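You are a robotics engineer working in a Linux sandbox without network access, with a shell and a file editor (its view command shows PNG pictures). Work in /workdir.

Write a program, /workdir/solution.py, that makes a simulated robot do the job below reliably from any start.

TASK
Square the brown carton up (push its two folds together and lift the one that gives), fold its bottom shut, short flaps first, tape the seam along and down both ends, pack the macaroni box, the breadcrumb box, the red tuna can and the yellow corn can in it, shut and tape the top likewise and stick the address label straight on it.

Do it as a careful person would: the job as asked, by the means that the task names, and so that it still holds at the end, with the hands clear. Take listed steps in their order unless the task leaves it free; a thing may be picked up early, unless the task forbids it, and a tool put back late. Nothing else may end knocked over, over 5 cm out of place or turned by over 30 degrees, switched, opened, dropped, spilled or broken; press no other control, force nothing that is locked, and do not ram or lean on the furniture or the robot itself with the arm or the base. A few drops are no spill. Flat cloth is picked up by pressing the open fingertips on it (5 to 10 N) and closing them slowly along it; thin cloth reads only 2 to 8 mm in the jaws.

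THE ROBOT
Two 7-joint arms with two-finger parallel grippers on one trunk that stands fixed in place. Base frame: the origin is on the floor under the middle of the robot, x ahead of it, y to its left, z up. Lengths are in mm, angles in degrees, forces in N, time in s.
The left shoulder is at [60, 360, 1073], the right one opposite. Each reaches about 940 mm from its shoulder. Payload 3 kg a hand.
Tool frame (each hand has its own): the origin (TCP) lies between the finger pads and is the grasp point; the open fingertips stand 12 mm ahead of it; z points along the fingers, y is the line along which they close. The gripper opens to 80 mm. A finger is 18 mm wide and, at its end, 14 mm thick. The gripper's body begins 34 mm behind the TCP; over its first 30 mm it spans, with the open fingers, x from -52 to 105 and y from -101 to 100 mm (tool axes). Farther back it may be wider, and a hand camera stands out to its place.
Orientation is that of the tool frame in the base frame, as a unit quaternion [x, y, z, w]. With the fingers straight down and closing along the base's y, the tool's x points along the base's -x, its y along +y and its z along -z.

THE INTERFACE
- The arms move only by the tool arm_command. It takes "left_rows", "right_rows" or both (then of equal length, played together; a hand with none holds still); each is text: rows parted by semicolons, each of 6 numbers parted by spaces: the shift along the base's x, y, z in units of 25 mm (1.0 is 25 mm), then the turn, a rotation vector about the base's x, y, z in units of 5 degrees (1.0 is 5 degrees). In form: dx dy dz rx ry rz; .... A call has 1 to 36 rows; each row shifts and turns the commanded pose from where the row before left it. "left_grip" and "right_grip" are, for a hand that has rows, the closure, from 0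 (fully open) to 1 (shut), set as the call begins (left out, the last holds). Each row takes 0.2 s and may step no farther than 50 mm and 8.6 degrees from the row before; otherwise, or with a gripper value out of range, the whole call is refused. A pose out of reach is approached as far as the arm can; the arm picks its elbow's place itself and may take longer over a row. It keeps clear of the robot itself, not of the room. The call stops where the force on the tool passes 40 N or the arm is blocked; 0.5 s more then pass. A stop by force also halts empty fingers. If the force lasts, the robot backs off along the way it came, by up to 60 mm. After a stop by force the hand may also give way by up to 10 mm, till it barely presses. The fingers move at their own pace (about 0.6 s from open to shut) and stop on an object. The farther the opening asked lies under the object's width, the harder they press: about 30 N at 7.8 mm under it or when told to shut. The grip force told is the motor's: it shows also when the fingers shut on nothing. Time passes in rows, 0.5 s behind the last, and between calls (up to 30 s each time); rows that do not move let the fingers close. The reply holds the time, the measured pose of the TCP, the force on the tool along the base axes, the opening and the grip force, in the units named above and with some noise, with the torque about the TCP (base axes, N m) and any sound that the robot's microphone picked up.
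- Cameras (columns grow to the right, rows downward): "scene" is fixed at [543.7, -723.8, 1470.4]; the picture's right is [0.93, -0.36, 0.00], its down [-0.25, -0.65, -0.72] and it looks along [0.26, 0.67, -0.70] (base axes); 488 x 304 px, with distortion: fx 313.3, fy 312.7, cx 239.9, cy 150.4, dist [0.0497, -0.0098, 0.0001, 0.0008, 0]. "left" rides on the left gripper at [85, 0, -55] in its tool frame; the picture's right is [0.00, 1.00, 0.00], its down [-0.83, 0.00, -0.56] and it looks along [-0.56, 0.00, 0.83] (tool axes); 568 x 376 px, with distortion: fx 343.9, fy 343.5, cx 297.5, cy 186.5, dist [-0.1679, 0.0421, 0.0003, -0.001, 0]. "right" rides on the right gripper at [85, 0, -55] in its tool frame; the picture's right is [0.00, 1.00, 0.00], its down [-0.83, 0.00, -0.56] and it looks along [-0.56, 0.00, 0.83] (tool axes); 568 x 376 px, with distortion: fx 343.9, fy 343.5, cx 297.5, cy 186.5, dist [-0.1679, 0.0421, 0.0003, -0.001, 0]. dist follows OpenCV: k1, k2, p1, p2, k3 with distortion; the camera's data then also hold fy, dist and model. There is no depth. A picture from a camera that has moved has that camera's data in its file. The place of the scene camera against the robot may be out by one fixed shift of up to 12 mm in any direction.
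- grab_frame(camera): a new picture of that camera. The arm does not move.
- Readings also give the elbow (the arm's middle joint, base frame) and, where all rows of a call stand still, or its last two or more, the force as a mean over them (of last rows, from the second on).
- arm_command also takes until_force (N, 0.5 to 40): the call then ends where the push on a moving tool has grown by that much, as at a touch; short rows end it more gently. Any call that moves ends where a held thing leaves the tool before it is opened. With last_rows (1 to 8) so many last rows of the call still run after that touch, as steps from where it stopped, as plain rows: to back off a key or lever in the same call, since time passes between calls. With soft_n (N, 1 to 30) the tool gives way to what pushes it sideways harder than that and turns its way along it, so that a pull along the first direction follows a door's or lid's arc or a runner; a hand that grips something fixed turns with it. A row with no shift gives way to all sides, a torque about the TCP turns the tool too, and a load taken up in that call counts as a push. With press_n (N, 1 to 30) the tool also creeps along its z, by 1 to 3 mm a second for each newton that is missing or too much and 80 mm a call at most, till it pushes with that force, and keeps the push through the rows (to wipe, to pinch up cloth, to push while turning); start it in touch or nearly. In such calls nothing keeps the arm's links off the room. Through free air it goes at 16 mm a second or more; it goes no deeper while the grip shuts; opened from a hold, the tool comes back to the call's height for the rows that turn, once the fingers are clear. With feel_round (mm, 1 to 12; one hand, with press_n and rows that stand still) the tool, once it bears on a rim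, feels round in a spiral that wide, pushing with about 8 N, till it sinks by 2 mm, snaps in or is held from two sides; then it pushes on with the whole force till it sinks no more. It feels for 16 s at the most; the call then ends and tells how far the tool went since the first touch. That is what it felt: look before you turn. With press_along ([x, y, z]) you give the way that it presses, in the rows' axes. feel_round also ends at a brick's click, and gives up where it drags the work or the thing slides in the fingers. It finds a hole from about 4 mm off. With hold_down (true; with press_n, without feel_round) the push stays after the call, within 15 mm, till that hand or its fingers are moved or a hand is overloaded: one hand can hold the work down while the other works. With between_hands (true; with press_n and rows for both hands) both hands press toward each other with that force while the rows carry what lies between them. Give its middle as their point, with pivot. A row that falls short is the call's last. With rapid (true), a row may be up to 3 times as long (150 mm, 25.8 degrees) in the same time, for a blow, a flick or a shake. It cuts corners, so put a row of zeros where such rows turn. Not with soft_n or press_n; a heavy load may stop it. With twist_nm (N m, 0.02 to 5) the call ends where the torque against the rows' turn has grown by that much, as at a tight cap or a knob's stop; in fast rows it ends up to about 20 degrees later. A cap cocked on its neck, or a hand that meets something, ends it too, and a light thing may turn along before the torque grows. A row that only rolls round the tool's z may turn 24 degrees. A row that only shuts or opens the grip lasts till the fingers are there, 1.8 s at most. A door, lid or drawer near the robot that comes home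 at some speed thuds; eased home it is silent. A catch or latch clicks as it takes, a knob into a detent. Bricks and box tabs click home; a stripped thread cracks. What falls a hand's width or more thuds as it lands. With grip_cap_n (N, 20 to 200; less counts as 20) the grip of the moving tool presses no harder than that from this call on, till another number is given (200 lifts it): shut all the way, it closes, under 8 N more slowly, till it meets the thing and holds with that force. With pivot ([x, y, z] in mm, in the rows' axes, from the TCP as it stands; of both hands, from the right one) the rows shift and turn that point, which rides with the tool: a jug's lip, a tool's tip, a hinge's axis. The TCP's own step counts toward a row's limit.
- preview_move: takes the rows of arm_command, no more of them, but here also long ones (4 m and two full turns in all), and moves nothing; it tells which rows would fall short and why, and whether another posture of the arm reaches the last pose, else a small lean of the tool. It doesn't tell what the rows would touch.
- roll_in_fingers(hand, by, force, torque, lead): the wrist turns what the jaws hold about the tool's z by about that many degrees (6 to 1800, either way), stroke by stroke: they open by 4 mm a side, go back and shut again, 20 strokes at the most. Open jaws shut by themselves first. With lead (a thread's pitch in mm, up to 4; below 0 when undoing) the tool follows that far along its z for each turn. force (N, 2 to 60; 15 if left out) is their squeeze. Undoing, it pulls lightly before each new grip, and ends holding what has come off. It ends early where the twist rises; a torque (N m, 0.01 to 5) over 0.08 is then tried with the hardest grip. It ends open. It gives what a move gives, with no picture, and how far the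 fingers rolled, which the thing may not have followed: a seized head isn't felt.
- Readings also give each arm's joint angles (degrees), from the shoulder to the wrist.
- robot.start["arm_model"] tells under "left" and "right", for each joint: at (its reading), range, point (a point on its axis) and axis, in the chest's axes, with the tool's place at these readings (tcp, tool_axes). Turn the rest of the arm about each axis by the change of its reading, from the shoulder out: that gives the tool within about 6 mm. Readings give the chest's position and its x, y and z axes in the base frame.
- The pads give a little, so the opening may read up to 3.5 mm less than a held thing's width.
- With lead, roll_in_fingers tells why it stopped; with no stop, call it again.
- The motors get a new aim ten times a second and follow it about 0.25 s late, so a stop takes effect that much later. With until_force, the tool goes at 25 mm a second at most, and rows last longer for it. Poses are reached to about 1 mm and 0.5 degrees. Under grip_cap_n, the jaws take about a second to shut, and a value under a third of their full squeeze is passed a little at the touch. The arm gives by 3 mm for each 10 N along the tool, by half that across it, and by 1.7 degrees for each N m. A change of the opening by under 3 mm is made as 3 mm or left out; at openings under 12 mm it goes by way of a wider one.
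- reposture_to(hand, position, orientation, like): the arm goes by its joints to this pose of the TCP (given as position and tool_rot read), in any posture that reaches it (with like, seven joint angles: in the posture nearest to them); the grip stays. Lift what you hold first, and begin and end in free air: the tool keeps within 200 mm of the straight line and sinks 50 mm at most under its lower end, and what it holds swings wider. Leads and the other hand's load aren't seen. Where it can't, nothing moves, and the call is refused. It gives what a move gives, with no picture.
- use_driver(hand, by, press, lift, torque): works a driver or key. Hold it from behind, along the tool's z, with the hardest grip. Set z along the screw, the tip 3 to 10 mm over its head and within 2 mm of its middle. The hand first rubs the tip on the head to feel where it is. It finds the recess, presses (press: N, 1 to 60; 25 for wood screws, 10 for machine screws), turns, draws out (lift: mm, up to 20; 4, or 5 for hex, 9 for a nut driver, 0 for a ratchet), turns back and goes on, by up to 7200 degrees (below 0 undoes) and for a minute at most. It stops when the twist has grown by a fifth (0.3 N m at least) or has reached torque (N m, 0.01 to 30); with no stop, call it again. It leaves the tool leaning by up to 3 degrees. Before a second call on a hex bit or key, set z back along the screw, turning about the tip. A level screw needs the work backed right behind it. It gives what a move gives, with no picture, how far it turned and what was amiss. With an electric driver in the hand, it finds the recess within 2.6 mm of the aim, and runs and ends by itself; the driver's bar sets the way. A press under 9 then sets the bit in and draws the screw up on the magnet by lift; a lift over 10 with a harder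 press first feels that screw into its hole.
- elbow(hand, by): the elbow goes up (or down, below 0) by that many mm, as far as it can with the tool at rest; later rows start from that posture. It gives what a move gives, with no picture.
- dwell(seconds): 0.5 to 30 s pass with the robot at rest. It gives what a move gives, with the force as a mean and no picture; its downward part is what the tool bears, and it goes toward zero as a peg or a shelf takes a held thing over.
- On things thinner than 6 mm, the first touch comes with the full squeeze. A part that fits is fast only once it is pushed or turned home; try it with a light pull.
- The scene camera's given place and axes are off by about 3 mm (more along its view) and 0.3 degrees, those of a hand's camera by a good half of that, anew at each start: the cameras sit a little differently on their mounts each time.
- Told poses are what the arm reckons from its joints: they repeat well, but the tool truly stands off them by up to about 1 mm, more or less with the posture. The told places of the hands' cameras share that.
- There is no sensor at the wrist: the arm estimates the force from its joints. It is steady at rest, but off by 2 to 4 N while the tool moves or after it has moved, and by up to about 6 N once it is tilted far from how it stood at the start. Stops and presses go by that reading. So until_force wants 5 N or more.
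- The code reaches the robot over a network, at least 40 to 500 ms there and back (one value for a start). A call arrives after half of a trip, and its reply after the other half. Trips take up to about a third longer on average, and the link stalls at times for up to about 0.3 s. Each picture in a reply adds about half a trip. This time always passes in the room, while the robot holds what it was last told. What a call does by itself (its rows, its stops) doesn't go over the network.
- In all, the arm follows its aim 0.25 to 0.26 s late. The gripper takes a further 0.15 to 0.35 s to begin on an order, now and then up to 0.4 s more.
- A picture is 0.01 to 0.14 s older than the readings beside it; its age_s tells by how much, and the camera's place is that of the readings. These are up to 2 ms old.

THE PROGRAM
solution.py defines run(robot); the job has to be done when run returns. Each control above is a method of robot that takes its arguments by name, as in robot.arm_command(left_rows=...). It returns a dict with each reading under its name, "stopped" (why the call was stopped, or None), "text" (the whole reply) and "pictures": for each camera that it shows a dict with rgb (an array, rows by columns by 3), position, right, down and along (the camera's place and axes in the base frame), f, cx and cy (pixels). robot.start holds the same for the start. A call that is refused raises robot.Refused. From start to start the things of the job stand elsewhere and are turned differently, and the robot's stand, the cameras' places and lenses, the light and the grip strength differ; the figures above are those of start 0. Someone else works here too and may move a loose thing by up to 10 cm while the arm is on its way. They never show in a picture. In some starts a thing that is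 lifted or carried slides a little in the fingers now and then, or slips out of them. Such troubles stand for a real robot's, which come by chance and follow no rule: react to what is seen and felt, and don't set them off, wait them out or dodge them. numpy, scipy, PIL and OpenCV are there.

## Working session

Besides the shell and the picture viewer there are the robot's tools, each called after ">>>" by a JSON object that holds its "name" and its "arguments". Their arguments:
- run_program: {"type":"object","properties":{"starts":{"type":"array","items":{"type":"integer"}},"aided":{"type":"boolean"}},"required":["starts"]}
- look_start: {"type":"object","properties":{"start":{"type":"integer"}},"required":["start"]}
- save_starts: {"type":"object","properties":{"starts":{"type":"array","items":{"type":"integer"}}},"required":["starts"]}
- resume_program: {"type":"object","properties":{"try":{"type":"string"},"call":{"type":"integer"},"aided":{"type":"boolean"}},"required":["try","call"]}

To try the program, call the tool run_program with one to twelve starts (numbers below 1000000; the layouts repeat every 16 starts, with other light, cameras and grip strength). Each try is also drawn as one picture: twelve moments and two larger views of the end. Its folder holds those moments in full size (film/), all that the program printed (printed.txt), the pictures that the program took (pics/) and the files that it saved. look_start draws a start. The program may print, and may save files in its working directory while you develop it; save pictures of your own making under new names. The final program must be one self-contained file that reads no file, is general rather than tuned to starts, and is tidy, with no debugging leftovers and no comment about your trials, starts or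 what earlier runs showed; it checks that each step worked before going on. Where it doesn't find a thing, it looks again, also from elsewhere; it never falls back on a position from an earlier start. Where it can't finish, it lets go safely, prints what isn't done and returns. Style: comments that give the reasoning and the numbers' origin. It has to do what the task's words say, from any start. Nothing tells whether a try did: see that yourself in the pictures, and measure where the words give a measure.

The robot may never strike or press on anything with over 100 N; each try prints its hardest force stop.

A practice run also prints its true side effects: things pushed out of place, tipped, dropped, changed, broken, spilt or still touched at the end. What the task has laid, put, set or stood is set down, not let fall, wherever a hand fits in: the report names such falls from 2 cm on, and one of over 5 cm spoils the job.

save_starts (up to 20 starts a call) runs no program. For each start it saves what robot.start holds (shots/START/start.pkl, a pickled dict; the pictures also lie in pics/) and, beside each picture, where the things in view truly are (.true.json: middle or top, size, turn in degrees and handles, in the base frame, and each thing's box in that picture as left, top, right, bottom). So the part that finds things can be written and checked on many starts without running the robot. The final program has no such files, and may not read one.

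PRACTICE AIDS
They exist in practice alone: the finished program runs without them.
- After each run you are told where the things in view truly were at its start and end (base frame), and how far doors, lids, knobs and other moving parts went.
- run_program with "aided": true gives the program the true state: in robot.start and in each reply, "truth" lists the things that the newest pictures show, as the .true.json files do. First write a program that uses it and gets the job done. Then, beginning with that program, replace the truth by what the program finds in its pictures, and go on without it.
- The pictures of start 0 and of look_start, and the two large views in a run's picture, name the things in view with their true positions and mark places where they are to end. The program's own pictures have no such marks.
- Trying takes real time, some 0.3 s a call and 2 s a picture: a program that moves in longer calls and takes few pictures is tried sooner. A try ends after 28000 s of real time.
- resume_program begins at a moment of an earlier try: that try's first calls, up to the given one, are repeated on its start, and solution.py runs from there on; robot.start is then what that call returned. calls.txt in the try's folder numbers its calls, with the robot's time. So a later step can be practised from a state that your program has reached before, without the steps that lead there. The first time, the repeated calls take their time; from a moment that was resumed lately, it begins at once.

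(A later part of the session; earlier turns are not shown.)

```bash
cd /workdir; cat src/a_base.py
```

```text
from contextlib import suppress
from itertools import chain, islice, product

import cv2
import numpy as np
from scipy.spatial.transform import Rotation
from scipy.stats import theilslopes

X, Y, Z = np.eye(3)
L, R = 'left', 'right'
SIDE = {L: 1, R: -1}
CAMERA = np.array([85, 0, -55.0])       # in the tool's axes
SHOULDER = {h: np.array([60, 360 * SIDE[h], 1073.0]) for h in (L, R)}


def vec(*a):
    return np.array(a, float)


def unit(v):
    v = np.asarray(v, float)
    return v / np.linalg.norm(v)


def sind(a):
    return np.sin(np.radians(a))


def cosd(a):
    return np.cos(np.radians(a))


def heading(a):
    """The level unit vector at a degrees from the base's x."""
    return vec(cosd(a), sind(a), 0)


def azimuth(v):
    return np.degrees(np.arctan2(v[1], v[0]))


def wrapped(a, period=360):
    return (a + period / 2) % period - period / 2


def turn(axis, degrees):
    return Rotation.from_rotvec(unit(axis) * np.radians(degrees)).as_matrix()


def turn_between(a, b):
    """The rotation vector, in degrees, that takes orientation a to b."""
    return np.degrees(Rotation.from_matrix(b @ a.T).as_rotvec())


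def leaning(camera, lean=0, roll=0):
    """The tool pointing down, with its camera on the side of this azimuth.

    lean swings the fingers toward the camera's side, which raises the camera; roll then turns the tool
    about that level direction, which raises one finger over the other.
    """
    x = heading(camera)
    y = np.cross(-Z, x)
    return turn(x, roll) @ turn(y, lean) @ np.column_stack([x, y, -Z])


def backed(pose, by):
    """The pose drawn back along the fingers."""
    return pose[0] - by * pose[1][:, 2], pose[1]


def shifted(pose, by):
    return pose[0] + by, pose[1]


class Frame:
    """Upright axes at some place."""

    def __init__(self, origin, yaw=0.0):
        self.origin, self.yaw, self.rot = np.array(origin, float), yaw, turn(Z, yaw)

    def point(self, x, y, z):
        return self.origin + self.rot @ vec(x, y, z)

    def moved(self, x, y, z, yaw=0):
        return Frame(self.point(x, y, z), self.yaw + yaw)

    def tip(self, point, camera, lean=0, roll=0, edge=0):
        """The pose with the fingertips at this point: their middle, or their edge toward (1) or away
        from (-1) the camera. They stand 12 mm ahead of the TCP and are 18 mm wide."""
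        rot = leaning(self.yaw + camera, lean, roll)
        return self.point(*point) - 12 * rot[:, 2] - 9 * edge * rot[:, 0], rot


class Trouble(Exception):
    """A step could not be done."""


class Stopped(Trouble):
    """The robot ended a move early."""


class Slipped(Trouble):
    """A thing has left the fingers."""


class Arm:
    """Kinematics of one arm, from the model that the robot gives."""

    def __init__(self, start, hand):
        model = start['arm_model'][hand]
        chest = np.array(start['chest position'])
        self.at = np.array(model['at'], float)
        self.low, self.high = (np.array(model['range'], float) + [4, -4]).T
        self.low[3] = max(self.low[3], 30)      # short of the stretched elbow
        self.points = np.array(model['point']) + chest
        self.axes = np.array([unit(a) for a in model['axis']])
        self.tcp = np.array(model['tcp']) + chest
        self.rot = Rotation.from_matrix(np.array(model['tool_axes']).T).as_matrix()

    def forward(self, q):
        steps = Rotation.from_rotvec(self.axes * np.radians(q - self.at)[:, None]).as_matrix()
        rot, shift, points, axes = np.eye(3), np.zeros(3), [], []
        for point, axis, step in zip(self.points, self.axes, steps):
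            points.append(rot @ point + shift)
            axes.append(rot @ axis)
            shift = shift + rot @ (point - step @ point)
            rot = rot @ step
        return rot @ self.tcp + shift, rot @ self.rot, np.array(points), np.array(axes)

    def solve(self, p, rot, q):
        """Joint angles for a pose, searched from q, and how far (mm) they miss it."""
        q = np.clip(np.array(q, float), self.low, self.high)
        for _ in range(40):
            here, here_rot, points, axes = self.forward(q)
            error = np.r_[(p - here) / 300, np.radians(turn_between(here_rot, rot))]
            if np.linalg.norm(error) < 1e-3:
                break
            jacobian = np.vstack([np.cross(axes, here - points).T / 300, axes.T])
            free = np.ones(7)
            for _ in range(3):
                j = jacobian * free
                dq = np.degrees(j.T @ np.linalg.solve(j @ j.T + 1e-3 * np.eye(6), error))
                held = ((q <= self.low) & (dq < 0)) | ((q >= self.high) & (dq > 0))
                if not held.any():
                    break
                free[held] = 0
            q = np.clip(q + dq * min(1, 20 / max(1e-9, abs(dq).max())), self.low, self.high)
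        return q, 300 * np.linalg.norm(error)


class Hands:
    """The robot, commanded by absolute poses instead of rows."""

    def __init__(self, robot):
        self.robot = robot
        self.last = robot.start
        self.arms = {h: Arm(robot.start, h) for h in (L, R)}
        self.aim = {h: self.pose(h) for h in (L, R)}
        self.holds = {}             # by hand: the width of what it holds, and the pose in which it took it
        self.heard = ''

    def call(self, name, **arguments):
        reply = getattr(self.robot, name)(**arguments)
        if 'left_position' in reply:
            self.last = reply
        self.heard += ' '.join(line for line in reply['text'].split('\n') if line.startswith('heard'))
        return reply

    def pose(self, hand):
        rot = Rotation.from_quat(self.last[hand + '_tool_rot']).as_matrix()
        return np.array(self.last[hand + '_position'], float), rot

    def force(self, hand):
        return np.array(self.last[hand + '_contact_force'], float)

    def gap(self, hand):
        return self.last[hand + '_finger_gap']

    def joints(self, hand):
        return np.array(self.last[hand + '_joint angles'], float)

    def follow(self, ways, step=45, swing=8, gaps=None, **options):
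        """Play lists of poses, {hand: [(position, orientation), ...]}, together.

        step (mm) and swing (degrees) are the most per row of 0.2 s.
        """
        rows, ends = {h: [] for h in ways}, {h: [] for h in ways}
        at = {h: self.aim[h] for h in ways}
        for i in range(max(len(way) for way in ways.values())):
            legs = {}
            for h, way in ways.items():
                p, rot = way[min(i, len(way) - 1)]
                legs[h] = (p - at[h][0], turn_between(at[h][1], rot))
            n = max(max(np.linalg.norm(d) / step, np.linalg.norm(r) / swing) for d, r in legs.values())
            n = max(1, int(np.ceil(n - 1e-6)))
            for h, (d, r) in legs.items():
                for _ in range(n):
                    rows[h].append(' '.join('%.4f' % v for v in np.r_[d / n / 25, r / n / 5]))
                    at[h] = (at[h][0] + d / n, Rotation.from_rotvec(np.radians(r / n)).as_matrix() @ at[h][1])
                    ends[h].append(at[h])
        for h, gap in (gaps or {}).items():
            options[h + '_grip'] = 1 - gap / 80
            self.holds.pop(h, None)
        count = len(next(iter(rows.values())))
        for first in range(0, count, 36):
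            reply = self.call('arm_command', **{h + '_rows': '; '.join(rows[h][first:first + 36]) for h in ways},
                              **options)
            for h in ways:
                self.aim[h] = ends[h][min(first + 36, count) - 1]
            # 40 N, the most that the arm pushes with, bend it by less than this.
            short = any(np.linalg.norm(self.pose(h)[0] - self.aim[h][0]) > 25 or
                        np.linalg.norm(turn_between(self.pose(h)[1], self.aim[h][1])) > 10 for h in ways)
            empty = [h for h, (width, _) in self.holds.items() if self.gap(h) < width - 8]
            if reply['stopped'] or short or empty:
                self.settle(ways)
                if empty:
                    del self.holds[empty[0]]
                    raise Slipped('it slipped out of the fingers')
                raise Stopped(reply['stopped'] or 'a pose was out of reach')

    def settle(self, hands):
        """Count the next rows from where the hands are, so that small errors don't add up."""
        for h in hands:
            self.aim[h] = self.pose(h)

    def move(self, hand, *poses, gap=None, **options):
        self.follow({hand: poses}, gaps=None if gap is None else {hand: gap}, **options)

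    def shift(self, hand, by, **options):
        self.move(hand, shifted(self.aim[hand], by), **options)

    def meets(self, hand, *poses, force=10, **options):
        """Move slowly, and tell whether the hand met something on the way and stopped there."""
        try:
            self.move(hand, *poses, until_force=force, **options)
        except Stopped:
            return True
        return False

    def grip(self, hand, gap, **options):
        self.shift(hand, np.zeros(3), gap=gap, **options)
        return self.gap(hand)

    def take_hold(self, hand, pose, width):
        """Go the last bit to a grasp and shut the fingers. Tell whether they hold a thing this wide."""
        if self.meets(hand, pose) or not -5 < self.grip(hand, 0) - width < width / 5:
            return False
        self.holds[hand] = width, pose
        return True

    def put(self, hand, pose, over, gap):
        """Carry what the hand holds to this pose, lower it until it stands, and open the fingers."""
        self.travel({hand: shifted(pose, 25 * Z)}, over)
        self.meets(hand, pose, force=7)
        self.grip(hand, gap)

    def wait(self, seconds):
        self.call('dwell', seconds=seconds)

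    def travel(self, goals, over, gaps=None):
        """Take hands through free air to poses: up to the height over, across, and down.

        The last joint can't go all round, so the tool's turn about the vertical is counted out in full
        instead of being taken the shortest way.
        """
        spans = {}
        for h, (p, rot) in goals.items():
            here, here_rot = self.aim[h]
            spans[h] = (self.unwound(h, here, here_rot, 180 + SIDE[h] * self.joints(h)[6]),
                        self.unwound(h, p, rot, 180 - SIDE[h] * 45))
        count = 1 + int(max(np.linalg.norm(b - a) for a, b in spans.values()) / 8)
        ways = {}
        for h, (a, b) in spans.items():
            first, last = (self.raised(h, pose, over) for pose in (self.aim[h], goals[h]))
            ways[h] = []
            for t in np.linspace(0, 1, count + 1):
                *swing, camera = a + t * (b - a)
                rot = Rotation.from_rotvec(np.radians([*swing, 0])).as_matrix() @ leaning(camera)
                ways[h].append((first + t * (last - first), rot))
            ways[h].append(goals[h])
        self.follow(ways, step=48, swing=8.4, gaps=gaps)
        self.settle(goals)

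    def raised(self, hand, pose, height):
        """The place at this height over a pose, drawn in toward the shoulder where the arm is too short."""
        p, rot = pose
        if p[2] >= height:
            return p
        places = [vec(p[0], p[1], height) - by * heading(azimuth(p - SHOULDER[hand])) for by in range(0, 100, 15)]
        return next((place for place in places if self.reaches(hand, (place, rot))), places[0])

    def unwound(self, hand, p, rot, near):
        """The fingers' swing from straight down (about x and y) and the camera's azimuth, the latter
        within half a turn of near, which is counted from the direction in which the arm reaches."""
        axis = np.cross(-Z, rot[:, 2])
        sine = np.linalg.norm(axis)
        swing = axis / max(sine, 1e-9) * np.arctan2(sine, -rot[2, 2])
        camera = azimuth(Rotation.from_rotvec(-swing).apply(rot[:, 0]))
        near += azimuth(p - SHOULDER[hand])
        return vec(*np.degrees(swing[:2]), near + wrapped(camera - near))

    def posture(self, hand, pose):
        """Joint angles for a pose with the elbow up, and how far they miss it."""
        p, rot = pose
        reach = azimuth(p - SHOULDER[hand])
        last = SIDE[hand] * (self.unwound(hand, p, rot, 180 - SIDE[hand] * 45)[2] - reach - 180)
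        return self.arms[hand].solve(p, rot, vec(-SIDE[hand] * reach, 50, 0, 80, 0, 50, last))

    def reaches(self, hand, pose):
        return self.posture(hand, pose)[1] < 1

    def unwind(self, hand):
        """With the upper arm upright, joints 1 and 3 can wind up against each other until one of them
        meets its end. This undoes that; the hand has to be high in free air."""
        if abs(self.joints(hand)[2]) > 35:
            p, rot = self.aim[hand]
            self.call('reposture_to', hand=hand, position=p.tolist(),
                      orientation=Rotation.from_matrix(rot).as_quat().tolist(),
                      like=self.posture(hand, (p, rot))[0].tolist())
            self.settle([hand])
```

```bash
cd /workdir; cat src/b_model.py src/c_sight.py src/d_find.py
```

```text
# Sizes in mm, measured on the things themselves.
TABLE = 750.0                   # the table top's height
LENGTH, WIDTH, FLAP = 220, 150, 75      # the carton's inside, and the length of its flaps
CARD = 3.4                      # the card's thickness
WALL = 101                      # from hinge to hinge; the short flaps' hinges lie a card's thickness lower
UPENDED_RIM = TABLE + 177       # the long flaps' hinges while the carton stands on its open top flaps
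UPRIGHT_RIM = TABLE + 104.5     # and while it stands on its taped bottom
LABEL = (114, 76)
FEEDER_TOP = TABLE + 75
GUN_AXIS = TABLE + 29           # the middle of the tape gun's handle as it lies

MACARONI, BREADCRUMBS, TUNA, CORN = 'macaroni box', 'breadcrumb box', 'tuna can', 'corn can'
BOXES, CANS = (BREADCRUMBS, MACARONI), (TUNA, CORN)
SIZES = {MACARONI: (110, 54, 40), BREADCRUMBS: (90, 50, 34), TUNA: (55, 55, 38), CORN: (55, 55, 42)}
COLOURS = {MACARONI: 'blue', BREADCRUMBS: 'orange', TUNA: 'red', CORN: 'yellow'}


def on_flap(angle, radius, off=CARD):
    """The point on a flap's outer face, as (outward, up) from its hinge; angle is 0 upright, 90 shut."""
    return off * cosd(angle) - radius * sind(angle), off * sind(angle) + radius * cosd(angle)


class Block(Frame):
    """An upright box or cylinder, with its axes at the middle of its foot."""

    def __init__(self, frame, size, cylinder=False):
        super().__init__(frame.origin, frame.yaw)
        self.size, self.cylinder = size, cylinder

    def at(self, frame):
        return Block(frame, self.size, self.cylinder)

    def turned_from(self, other):
        return 0 if self.cylinder else wrapped(self.yaw - other.yaw, 180)

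    def outline(self):
        """Points round its foot and its top."""
        length, width, height = self.size
        if self.cylinder:
            ring = [heading(a) * width / 2 for a in range(0, 360, 10)]
        else:
            ring = [vec(*p, 0) * (length, width, 0) for t in np.linspace(-0.5, 0.5, 6)
                    for p in ((t, -0.5), (t, 0.5), (-0.5, t), (0.5, t))]
        return np.vstack([ring, ring + height * Z]) @ self.rot.T + self.origin

    def distance(self, points):
        """Roughly how far the nearest of these points lies outside it."""
        x, y, z = ((points - self.origin) @ self.rot).T
        length, width, height = self.size
        aside = np.hypot(x, y) - width / 2 if self.cylinder else np.maximum(abs(x) - length / 2, abs(y) - width / 2)
        return np.maximum(aside, abs(z - height / 2) - height / 2).min()

    def grasp(self, camera, lean, roll, depth, along=0):
        """The pose with the fingertips this far below its top, and this far from its middle toward the
        camera's side. What bears is the pads' last 10 mm, whose middle is 7 mm ahead of the TCP."""
        rot = leaning(camera, lean, roll)
        return self.origin + (self.size[2] - depth + 5) * Z + along * heading(camera) - 7 * rot[:, 2], rot


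def open_carton(rim):
    """The upright carton as Blocks, with its long flaps spread by 50 degrees."""
    flaps = {'flaps at %d' % up: Block(rim.moved(0, 0, up - 8), (LENGTH, WIDTH + 2.4 * up, 20)) for up in (15, 30, 45)}
    return {'carton': Block(rim.moved(0, 0, -WALL - CARD), (LENGTH + 10, WIDTH + 8, WALL + FLAP)), **flaps}


def hand_parts(gap):
    """The hand as boxes: ranges of the tool's x and y, and of the distance behind the fingertips."""
    fingers = [((-9, 9), sorted((s * gap / 2, s * (gap / 2 + thick))), d)
               for s in (-1, 1) for thick, d in ((14, (0, 18)), (24, (25, 46)))]
    body, camera, bracket, wrist = (((-24, 24), (-101, 101), (46, 105)), ((64, 106), (-21, 21), (46, 88)),
                                    ((-52, 31), (-18, 18), (62, 102)), ((-44, 44), (-44, 44), (115, 200)))
    return fingers + [body, camera, bracket, wrist]


def hand_points(pose, gap):
    """Points through the whole hand, less than 25 mm apart."""
    grids = [np.meshgrid(*(np.linspace(a, b, 2 + int((b - a) / 25)) for a, b in part)) for part in hand_parts(gap)]
    x, y, d = np.hstack([np.reshape(grid, (3, -1)) for grid in grids])
    return np.column_stack([x, y, 12 - d]) @ pose[1].T + pose[0]
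class View:
    """One picture: its camera, and which of its pixels have which colour."""

    def __init__(self, picture, tint, hands):
        """tint is the table's tones in this camera; hands are the (pose, gap) of those that may hide things."""
        self.position = np.array(picture['position'])
        self.axes = np.array([picture[axis] for axis in ('right', 'down', 'along')])
        self.matrix = np.array([[picture['f'], 0, picture['cx']], [0, picture['fy'], picture['cy']], [0, 0, 1]])
        self.dist = np.array(picture['dist'], float)
        self.rgb = picture['rgb'].astype(np.float32)
        self.open = np.ones(self.rgb.shape[:2], np.uint8)
        for (p, rot), gap in hands:
            for (x0, x1), (y0, y1), (d0, d1) in hand_parts(gap):
                part = box((x0 - 2, x1 + 2), (y0 - 3, y1 + 3), (6 - d1, 13 - d0)) @ rot.T + p
                if self.ideal(part)[1].min() > 20:
                    cv2.fillConvexPoly(self.open, cv2.convexHull(self.project(part).astype(np.int32)), 0)

        # Against white, the table has red and blue of -0.14 and -0.09; card has 0.24 and -0.30, the floor
        # 0.09 and -0.10, tape 0.4 and -0.6. The limits lie between such neighbours.
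        red, blue, light = self.tones(picture)
        dazzling = (self.rgb.max(2) > 245) & (np.hypot(red, blue) < 0.12)       # clipped, so without any tint
        red, blue = red - tint[0] - 0.14, blue - tint[1] - 0.09
        self.warmth = red - blue
        table = (red < -0.07) & (blue < 0.02) & (blue > -0.3)
        brown = (red > 0.12) & (blue < -0.2)
        self.masks = {'table': table, 'not table': ~table, 'brown': brown,
                      'metal': ~table & ~(brown & (red < 0.33) & (blue > -0.42)),
                      'blue': blue > 0.12, 'orange': (red > 0.33) & (blue < -0.75),
                      'red': (red > 0.4) & (blue > -0.3), 'yellow': (red > 0) & (red < 0.3) & (blue < -0.6),
                      'grey': (abs(self.warmth) < 0.25) & (light > tint[2] - 1),
                      'white': dazzling | (abs(red) < 0.07) & (abs(blue) < 0.12) & (light > tint[2] - 0.5)}
        for colour in ('blue', 'orange', 'white'):      # closed over the print on them
            self.masks[colour] = cv2.morphologyEx(np.uint8(self.masks[colour]), cv2.MORPH_CLOSE, np.ones((5, 5)))

    @staticmethod
    def tones(picture):
        """Logarithms of red over green and of blue over green, which shade leaves alone, and of green."""
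        r, g, b = np.log(cv2.GaussianBlur(picture['rgb'].astype(np.float32), (0, 0), 0.8) + 4).transpose(2, 0, 1)
        return r - g, b - g, g

    @staticmethod
    def tint(picture):
        """The table's tones: it is the least red of all that isn't blue."""
        red, blue, light = View.tones(picture)
        table = (blue < 0.12) & (blue - red < 0.25) & (light > np.median(light) - 0.7)
        table &= red < np.percentile(red[table], 8) + 0.05
        return [np.median(tone[table]) for tone in (red, blue, light)]

    def ideal(self, points):
        """Places in a picture without distortion, in focal lengths, and depths."""
        local = (points - self.position) @ self.axes.T
        return local[..., :2] / np.maximum(local[..., 2:], 1), local[..., 2]

    def project(self, points):
        x, y = np.moveaxis(self.ideal(points)[0], -1, 0)
        k1, k2, p1, p2, k3 = self.dist
        r2 = np.minimum(x * x + y * y, 1.5)         # the lens's formula only holds up to the picture's corners
        gain = 1 + r2 * (k1 + r2 * (k2 + r2 * k3)) + 2 * (p1 * y + p2 * x) * (r2 < 1.5)
        bent = np.stack([x * gain + p2 * r2, y * gain + p1 * r2], -1)
        return np.clip(bent * self.matrix.diagonal()[:2] + self.matrix[:2, 2], -9999, 9999)

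    def rays(self, pixels):
        ideal = cv2.undistortPoints(np.array([pixels], float), self.matrix, self.dist).reshape(-1, 2)
        return np.column_stack([ideal, np.ones(len(ideal))]) @ self.axes

    def on_level(self, pixel, z):
        ray = self.rays([pixel])[0]
        return self.position + ray * (z - self.position[2]) / min(ray[2], -0.01)

    @staticmethod
    def sample(image, pixels):
        """The image's values at a table of pixels; 0 outside it."""
        return cv2.remap(np.float32(image), np.float32(pixels), None, cv2.INTER_LINEAR)

    def finger(self, pose, side, gap):
        """Where an open finger's dark pad seems to meet its light back, and where its tip seems to end: y
        and z on the face that it turns to the camera, as if the fingers stood 80 mm apart."""
        def patch(ys, zs):
            points = np.stack(np.broadcast_arrays(9, side * (ys[:, None] + gap / 2 - 40), zs), -1)
            return np.log(self.sample(self.rgb, self.project(points @ pose[1].T + pose[0])) + 10)

        ys, zs = np.arange(43, 57, 0.1), np.arange(3, 16, 0.1)
        light = patch(ys, np.arange(-1, 4, 0.3)).mean((1, 2))
        y = ys[3 + np.argmax(light[6:] - light[:-6])]
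        colours = patch(y + np.arange(-6, 4, 0.3), zs)
        return y, zs[3 + np.argmax(np.median(np.linalg.norm(colours[:, 6:] - colours[:, :-6], axis=2), 0))]

    def spots(self, colour, z):
        """Where patches of a colour lie, if they are at this height; the largest first."""
        mask = cv2.morphologyEx(np.uint8(self.masks[colour]) & self.open, cv2.MORPH_OPEN, np.ones((2, 2)))
        _, _, stats, middles = cv2.connectedComponentsWithStats(mask)
        return [self.on_level(middles[i], z) for i in 1 + np.argsort(-stats[1:, 4]) if stats[i, 4] > 15]

    def silhouette(self, parts):
        """Points about 5 px apart on the outline of convex parts, as weights of the parts' corners, and
        the outline's outward normals there."""
        corners = np.vstack(parts)
        ideal, pick = np.float32(self.ideal(corners)[0] * self.matrix[0, 0]), np.eye(len(corners))
        weights, steps, first = [], [], 0
        covered = np.zeros(self.open.shape, np.uint8)
        for part in parts:
            hull = first + cv2.convexHull(ideal[first:first + len(part)], returnPoints=False)[:, 0]
            ring = []
            for a, b in zip(hull, np.roll(hull, -1)):
                count = 1 + int(min(np.linalg.norm(ideal[b] - ideal[a]) / 5, 150))
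                edge = [pick[a] + (pick[b] - pick[a]) * (i + 0.5) / count for i in range(count)]
                ring += [pick[a], *edge]
                weights += edge
                steps += [(pick[b] - pick[a]) / 100] * count
            cv2.fillPoly(covered, [np.int32(self.project(ring @ corners).round())], 1)
            first += len(part)
        weights = np.array(weights)
        pixels = self.project(weights @ corners)
        normals = (self.project((weights + steps) @ corners) - pixels)[:, ::-1] * (1, -1)
        normals /= np.linalg.norm(normals, axis=1, keepdims=True) + 1e-9
        keep = (self.sample(covered, [pixels + 3 * normals])[0] < 0.5) & (self.sample(self.open, [pixels])[0] > 0.9)
        return weights[keep], pixels[keep], normals[keep]

    def edges(self, colours, pixels, normals, reach):
        """For each point, how far along its normal the nearest end of one of these colours lies, whether
        there is one within reach, and whether the colour is there just inside the point."""
        offsets = np.arange(-reach - 3, reach + 4)
        lines = pixels[:, None] + offsets[:, None] * normals[:, None]
        profiles = np.array([self.sample(self.masks[colour], lines) for colour in colours])
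        windows = np.lib.stride_tricks.sliding_window_view
        steps = (windows(profiles, 7, -1) @ vec(1, 1, 1, 0, -1, -1, -1) / 3).max(0)
        steps *= windows(self.sample(self.open, lines), 7, -1).min(-1)
        best = (steps - 0.25 * abs(offsets[3:-3]) / reach).argmax(1)
        # A mask ends early or late in a blurred edge; the true one lies half way between the colours.
        across = offsets[3 + best][:, None] + np.arange(-3, 3.1, 0.5)
        shades = self.sample(self.rgb, pixels[:, None] + across[..., None] * normals[:, None])
        contrast = shades[:, :1] - shades[:, -1:]
        inner = ((shades - shades[:, -1:]) * contrast).sum(-1) / ((contrast ** 2).sum(-1) + 1)
        edge = across[:, 0] + 0.5 * inner.clip(0, 1).sum(1) - 0.25
        within = pixels[:, None] - np.arange(2, 6)[:, None] * normals[:, None]
        filled = np.max([self.sample(self.masks[colour], within) for colour in colours], (0, 2)) > 0.5
        return edge, steps[np.arange(len(best)), best] > 0.6, filled


def box(x, y, z):
    return np.array([(a, b, c) for a in x for b in y for c in z], float)


def disc(x, y, radius, z):
    return np.array([vec(x, y, c) + radius * heading(a) for a in range(0, 360, 15) for c in z])


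class Fit:
    """A shape, moved about on its level until its outline lies on the edges of its colours.

    shape(*extras) gives convex parts in its own axes; extras are (expected value, spread).
    """

    def __init__(self, views, shape, colours, guess, extras=(), reaches=(24, 12, 6, 4)):
        self.views, self.shape, self.colours, self.z = views, shape, colours, guess.origin[2]
        expected, spreads = np.array([(guess.origin[0], 30), (guess.origin[1], 30), (guess.yaw, 20), *extras]).T
        self.values = expected
        for reach in reaches:
            matches = self.match(reach)
            for _ in range(3):
                # Gauss-Newton steps, in which far-off matches count for little.
                misses = self.misses(self.values, matches)
                slopes = np.array([self.misses(self.values + step, matches) - misses
                                   for step in 0.1 * np.eye(len(expected))]) / 0.1
                weighted = slopes / (1 + (4 * misses / reach) ** 2)
                self.values = self.values - np.linalg.solve(weighted @ slopes.T + np.diag(spreads ** -2),
                                                            weighted @ misses + (self.values - expected) / spreads ** 2)
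        self.match(2)
        self.frame, self.extras = self.place(self.values), self.values[3:]

    def place(self, values):
        return Frame((values[0], values[1], self.z), values[2])

    def parts(self, values):
        frame = self.place(values)
        return [part @ frame.rot.T + frame.origin for part in self.shape(*values[3:])]

    def match(self, reach):
        """Pair the outline with edges. Of the outline in view, the share edged has an edge near it, and
        the share filled has the colour inside it."""
        matches, counts = [], np.zeros(3)
        for view in self.views:
            weights, pixels, normals = view.silhouette(self.parts(self.values))
            if len(pixels):
                edge, found, filled = view.edges(self.colours, pixels, normals, reach)
                matches.append((view, weights[found], normals[found], (pixels + edge[:, None] * normals)[found]))
                counts += len(found), found.sum(), filled.sum()
        self.points = counts[0]
        self.edged, self.filled = counts[1:] / max(counts[0], 20)
        return matches

    def misses(self, values, matches):
        corners = np.vstack(self.parts(values))
        return np.concatenate([[]] + [((view.project(weights @ corners) - goals) * normals).sum(1)
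                                      for view, weights, normals, goals in matches])


class Eyes:
    """The hands' cameras. Each sits up to 4 mm off its told place, which its own fingers show."""

    def __init__(self):
        self.tints, self.fingers = {}, {L: [], R: []}

    def view(self, picture, camera, hands):
        hands = {h: (hands.pose(h), hands.gap(h)) for h in (L, R)}
        if camera not in self.tints:
            self.tints[camera] = View.tint(picture)
        view = View(picture, self.tints[camera], hands.values())
        if camera in hands:
            pose, gap = hands[camera]
            if gap > 78:
                self.fingers[camera].append([view.finger(pose, side, gap) for side in (1, -1)])
            (left, _), (right, _) = np.median(self.fingers[camera], 0)
            seen = vec(9, (left - right) / 2, np.median(np.array(self.fingers[camera])[..., 1]))
            # With the camera in its told place, the pads end at y = 49.4 and z = 9.9.
            view.position += pose[1] @ (vec(9, 0, 9.9) - CAMERA - 2 * 49.4 / (left + right) * (seen - CAMERA))
        return view
class NotSeen(Trouble):
    """The pictures don't show a thing, or not in the state that was expected."""


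def best_fit(what, views, shape, colours, guesses, extras=(), least=0.55):
    """The best Fit from these first guesses; one that leaves no doubt ends the search."""
    best = None
    for guess in guesses:
        fit = Fit(views, shape, colours, guess, extras)
        if fit.filled > 0.75 and fit.edged > (best.edged if best else least):
            best = fit
            if fit.edged > (1 + least) / 2:
                break
    if best is None:
        raise NotSeen('did not see ' + what)
    return best


def patches(views, colour, z, level, yaws, behind=0):
    """Guesses from the patches of a colour that would lie over the table at the height z. Where the
    colour is on a thing's side, its middle lies some way behind the patch."""
    for view in views:
        for spot in [spot for spot in view.spots(colour, z) if 450 < spot[0] < 1020 and abs(spot[1]) < 800][:6]:
            x, y, _ = spot + behind * heading(azimuth(spot - view.position))
            yield from (Frame((x, y, level), yaw) for yaw in yaws)


def around(guess):
    """The guess, then places up to 100 mm from it."""
    return [guess] + [guess.moved(*by * heading(a), yaw) for by, yaw in ((40, 0), (40, 20), (40, -20), (85, 0))
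                      for a in range(0, 360, 60)]


def see_table(views):
    """The x of the table's near edge and the y of its left edge."""
    xs, ys = np.arange(400, 950), np.arange(600, -500, -1)
    plan = np.stack(np.broadcast_arrays(xs[:, None], ys, TABLE), -1)

    def green(view):
        seen = view.sample(view.masks['table'] * view.open, view.project(plan)) > 0.5
        return cv2.morphologyEx(np.uint8(seen), cv2.MORPH_OPEN, np.ones((9, 9))) > 0

    # The camera that is farthest ahead sees least of the table's front, which has the same colour.
    near, left = (green(max(views, key=lambda view: view.position[axis])) for axis in (0, 1))
    if min(near.mean(), left.mean()) < 0.03:
        raise NotSeen('did not see the table')
    # Things hide parts of the edges, so the outer quarter of the readings counts.
    return np.percentile(xs[near.argmax(0)[near.any(0)]], 25), np.percentile(ys[left.argmax(1)[left.any(1)]], 75)


def see_flat(views, guess=None):
    """The middle of the flat carton, y toward its left fold. Each layer has one long and one short wall."""
    wall, reach, fold = WALL / 2, WALL / 2 + FLAP, (LENGTH + WIDTH) / 2
    parts = [box((-reach, reach), (-32, fold - 3), (0, CARD)), box((-reach, reach), (3 - fold, 32), (8.5, 12)),
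             box((CARD - reach, reach - CARD), (3 - fold, fold - 3), (3, 8)), box((-wall, wall), (-fold, fold), (3, 8))]
    guesses = chain([guess] if guess else [], patches(views, 'brown', TABLE + 10, TABLE, (0, -20, 20)),
                    around(guess) if guess else [])
    return best_fit('the flat carton', views, lambda: parts, ['brown'], guesses).frame


def see_goods(views, name, guess=None):
    length, width, height = SIZES[name]
    if name in CANS:
        part, colours, yaws, behind = disc(0, 0, width / 2, (0, height)), ['metal'], [0], 0.4 * width
    else:
        part = box((-length / 2, length / 2), (-width / 2, width / 2), (0, height))
        colours, yaws, behind = [COLOURS[name], 'not table'], [0, 90, 45, 135], 0     # glare can wash its colour out
    # It may be hidden in some of the pictures; then the others have to do, one by one.
    for some in [views] + [[view] for view in views if len(views) > 1]:
        guesses = chain([guess] if guess else [], patches(some, COLOURS[name], TABLE + height / 2, TABLE, yaws, behind))
        with suppress(NotSeen):
            return Block(best_fit(name, some, lambda: [part], colours, guesses).frame, SIZES[name], name in CANS)
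    raise NotSeen('did not see the ' + name)


def see_gun(views, guess=None):
    """The tape gun by its red handle and hub: the handle's middle, x toward the roll."""
    parts = [box((-58.6, 67.2), (-10.3, 10.3), (-18, 18)), disc(126, 26.4, 37.3, (27.5, 28.5))]
    guesses = chain([guess] if guess else [], patches(views, 'red', GUN_AXIS + 10, GUN_AXIS, range(0, 360, 30)))
    return best_fit('the tape gun', views, lambda: parts, ['red'], guesses, least=0.7).frame


def see_gun_in_hand(view, pose):
    """How the gun sits in the jaws: its shift along the fingers and its turn about the closing line, in
    the tool's axes. The handle's two edges are 21 mm apart, so their spacing in each row of the picture
    tells how far away they are; they lie 12.6 mm in front of the handle's middle."""
    rows, red = np.arange(10, 230, 8), view.masks['red']
    middle, rays, good = red.shape[1] // 2, [], True
    for side in (-1, 1):
        pixels = np.column_stack([middle + side * np.argmin(red[rows, middle::side], 1), rows]).astype(float)
        edge, found, _ = view.edges(['red'], pixels, np.tile(vec(side, 0), (len(rows), 1)), 4)
        ray = view.rays(pixels + np.outer(edge, (side, 0))) @ pose[1]
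        rays.append(ray / np.hypot(ray[:, :1], ray[:, 2:]))
        good = good & found & red[rows, middle]
    if good.sum() < 10:
        raise NotSeen('did not see the tape gun in the hand')
    left, right = (ray[good] for ray in rays)
    points = (view.position - pose[0]) @ pose[1] + (left + right) / 2 * 21 / (right - left)[:, 1:2]
    slope, depth = theilslopes(points[:, 2], points[:, 0])[:2]
    if abs(slope) > 0.35 or abs(depth + 12.6) > 12:
        raise NotSeen('the tape gun sits askew in the hand')
    return (depth + 12.6) * Z, turn(Y, -np.degrees(np.arctan(slope)))


def see_label(views, guess=None):
    """The middle of the label's near end, x along it."""
    length, width = LABEL
    level = guess.origin[2] if guess else FEEDER_TOP
    guesses = chain([guess] if guess else [],
                    (middle.moved(-length / 2, 0, 0) for middle in patches(views, 'white', level, level, (0, -25, 25))))
    return best_fit('the label', views, lambda: [box((-1, length), (-width / 2, width / 2), (0, 0.1))], ['white'],
                    guesses, least=0.7).frame


def see_tube(views, guess):
    """The squared carton on its side: the middle of its top, and its shear in degrees short of square."""
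    def shape(shear):
        x, y = WALL / 2 + FLAP, LENGTH / 2
        parts = [box((-x, x), (2 - y, y - 2), (-WIDTH - 2 * CARD, 0)),
                 box((CARD - x, x - CARD), (-y - CARD, y + CARD), (2 - WIDTH - CARD, -2 - CARD))]
        return [part - np.outer(part[:, 2] + WIDTH / 2 + CARD, Y) * sind(shear) for part in parts]

    fit = best_fit('the squared carton', views, shape, ['brown'], around(guess), [(0, 10)])
    fit.frame.shear = fit.extras[0]
    return fit.frame


def see_carton(views, guess, long_flaps, short_flaps):
    """The standing carton, with its upper flaps at about these angles: the middle of its rim, x along the
    seam, and its shear in degrees."""
    def flap(angle, half_width, hinge, outward, down):
        section = [on_flap(angle, radius, off) for radius in (0, FLAP) for off in (-CARD / 2, CARD / 2)]
        return np.array([(hinge + CARD / 2 + out) * outward + side * half_width * np.cross(Z, outward) +
                         (up - CARD / 2 - down) * Z for out, up in section for side in (-1, 1)])

    def shape(left, right, far, near, shear):
        x, y = LENGTH / 2 + CARD - 1, WIDTH / 2 + CARD - 1      # the creases take the corners off
        parts = [box((-x, x), (-y, y), (TABLE - guess.origin[2], -CARD)),
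                 flap(left, LENGTH / 2 - 3, WIDTH / 2, Y, 0), flap(right, LENGTH / 2 - 3, WIDTH / 2, -Y, 0),
                 flap(far, WIDTH / 2 - 3, LENGTH / 2, X, CARD), flap(near, WIDTH / 2 - 3, LENGTH / 2, -X, CARD)]
        return [part + np.outer(part[:, 1], X) * sind(shear) for part in parts]

    extras = [(long_flaps, 10)] * 2 + [(short_flaps, 10)] * 2 + [(0, 2)]
    fit = best_fit('the carton as it should stand', views, shape, ['brown'], around(guess), extras)
    # The outline doesn't show how far a flap is pushed in, only how far it stands out.
    if abs(np.minimum(fit.extras[:2], 90) - long_flaps).max() > (14 if long_flaps == 90 else 20):
        raise NotSeen('the long flaps stand at %.0f and %.0f degrees' % tuple(fit.extras[:2]))
    fit.frame.shear = fit.extras[4]
    return fit.frame


def shows_tape(views, carton):
    """Whether tape lies all along the seam and down both ends. It is warmer in tone than the card on
    either side of it by 0.3 or more, except where it glares, so the best view of each place counts."""
    end = LENGTH / 2 + CARD
    places = [(x, 0, Z) for x in range(-100, 101, 25)] + [(s * end, z, s * X) for s in (-1, 1) for z in (-12, -25, -35)]

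    def contrast(view, x, z, normal):
        points = np.array([[carton.point(x, side * y, z) for y in (4, 8, 12, 36, 42, 48) for side in (-1, 1)]])
        pixels = view.project(points)
        if unit(view.position - points[0, 0]) @ carton.rot @ normal < 0.2 or view.sample(view.open, pixels).min() < 0.9:
            return 0
        warmth = view.sample(view.warmth, pixels)[0]
        return np.median(warmth[:6]) - np.median(warmth[6:])

    return all(max(contrast(view, *place) for view in views) > 0.15 for place in places)


def area_inside(view, carton, colour, height):
    """How many square mm of a colour show inside the open carton, this far over its floor."""
    xs, ys = np.arange(-LENGTH / 2, LENGTH / 2), np.arange(-WIDTH / 2, WIDTH / 2)
    plan = np.stack(np.broadcast_arrays(xs[:, None], ys, height - WALL), -1) @ carton.rot.T + carton.origin
    seen = view.sample(view.masks[colour] * view.open, view.project(plan)) > 0.5
    return cv2.morphologyEx(np.uint8(seen), cv2.MORPH_OPEN, np.ones((7, 7))).sum()      # without specks and print
```

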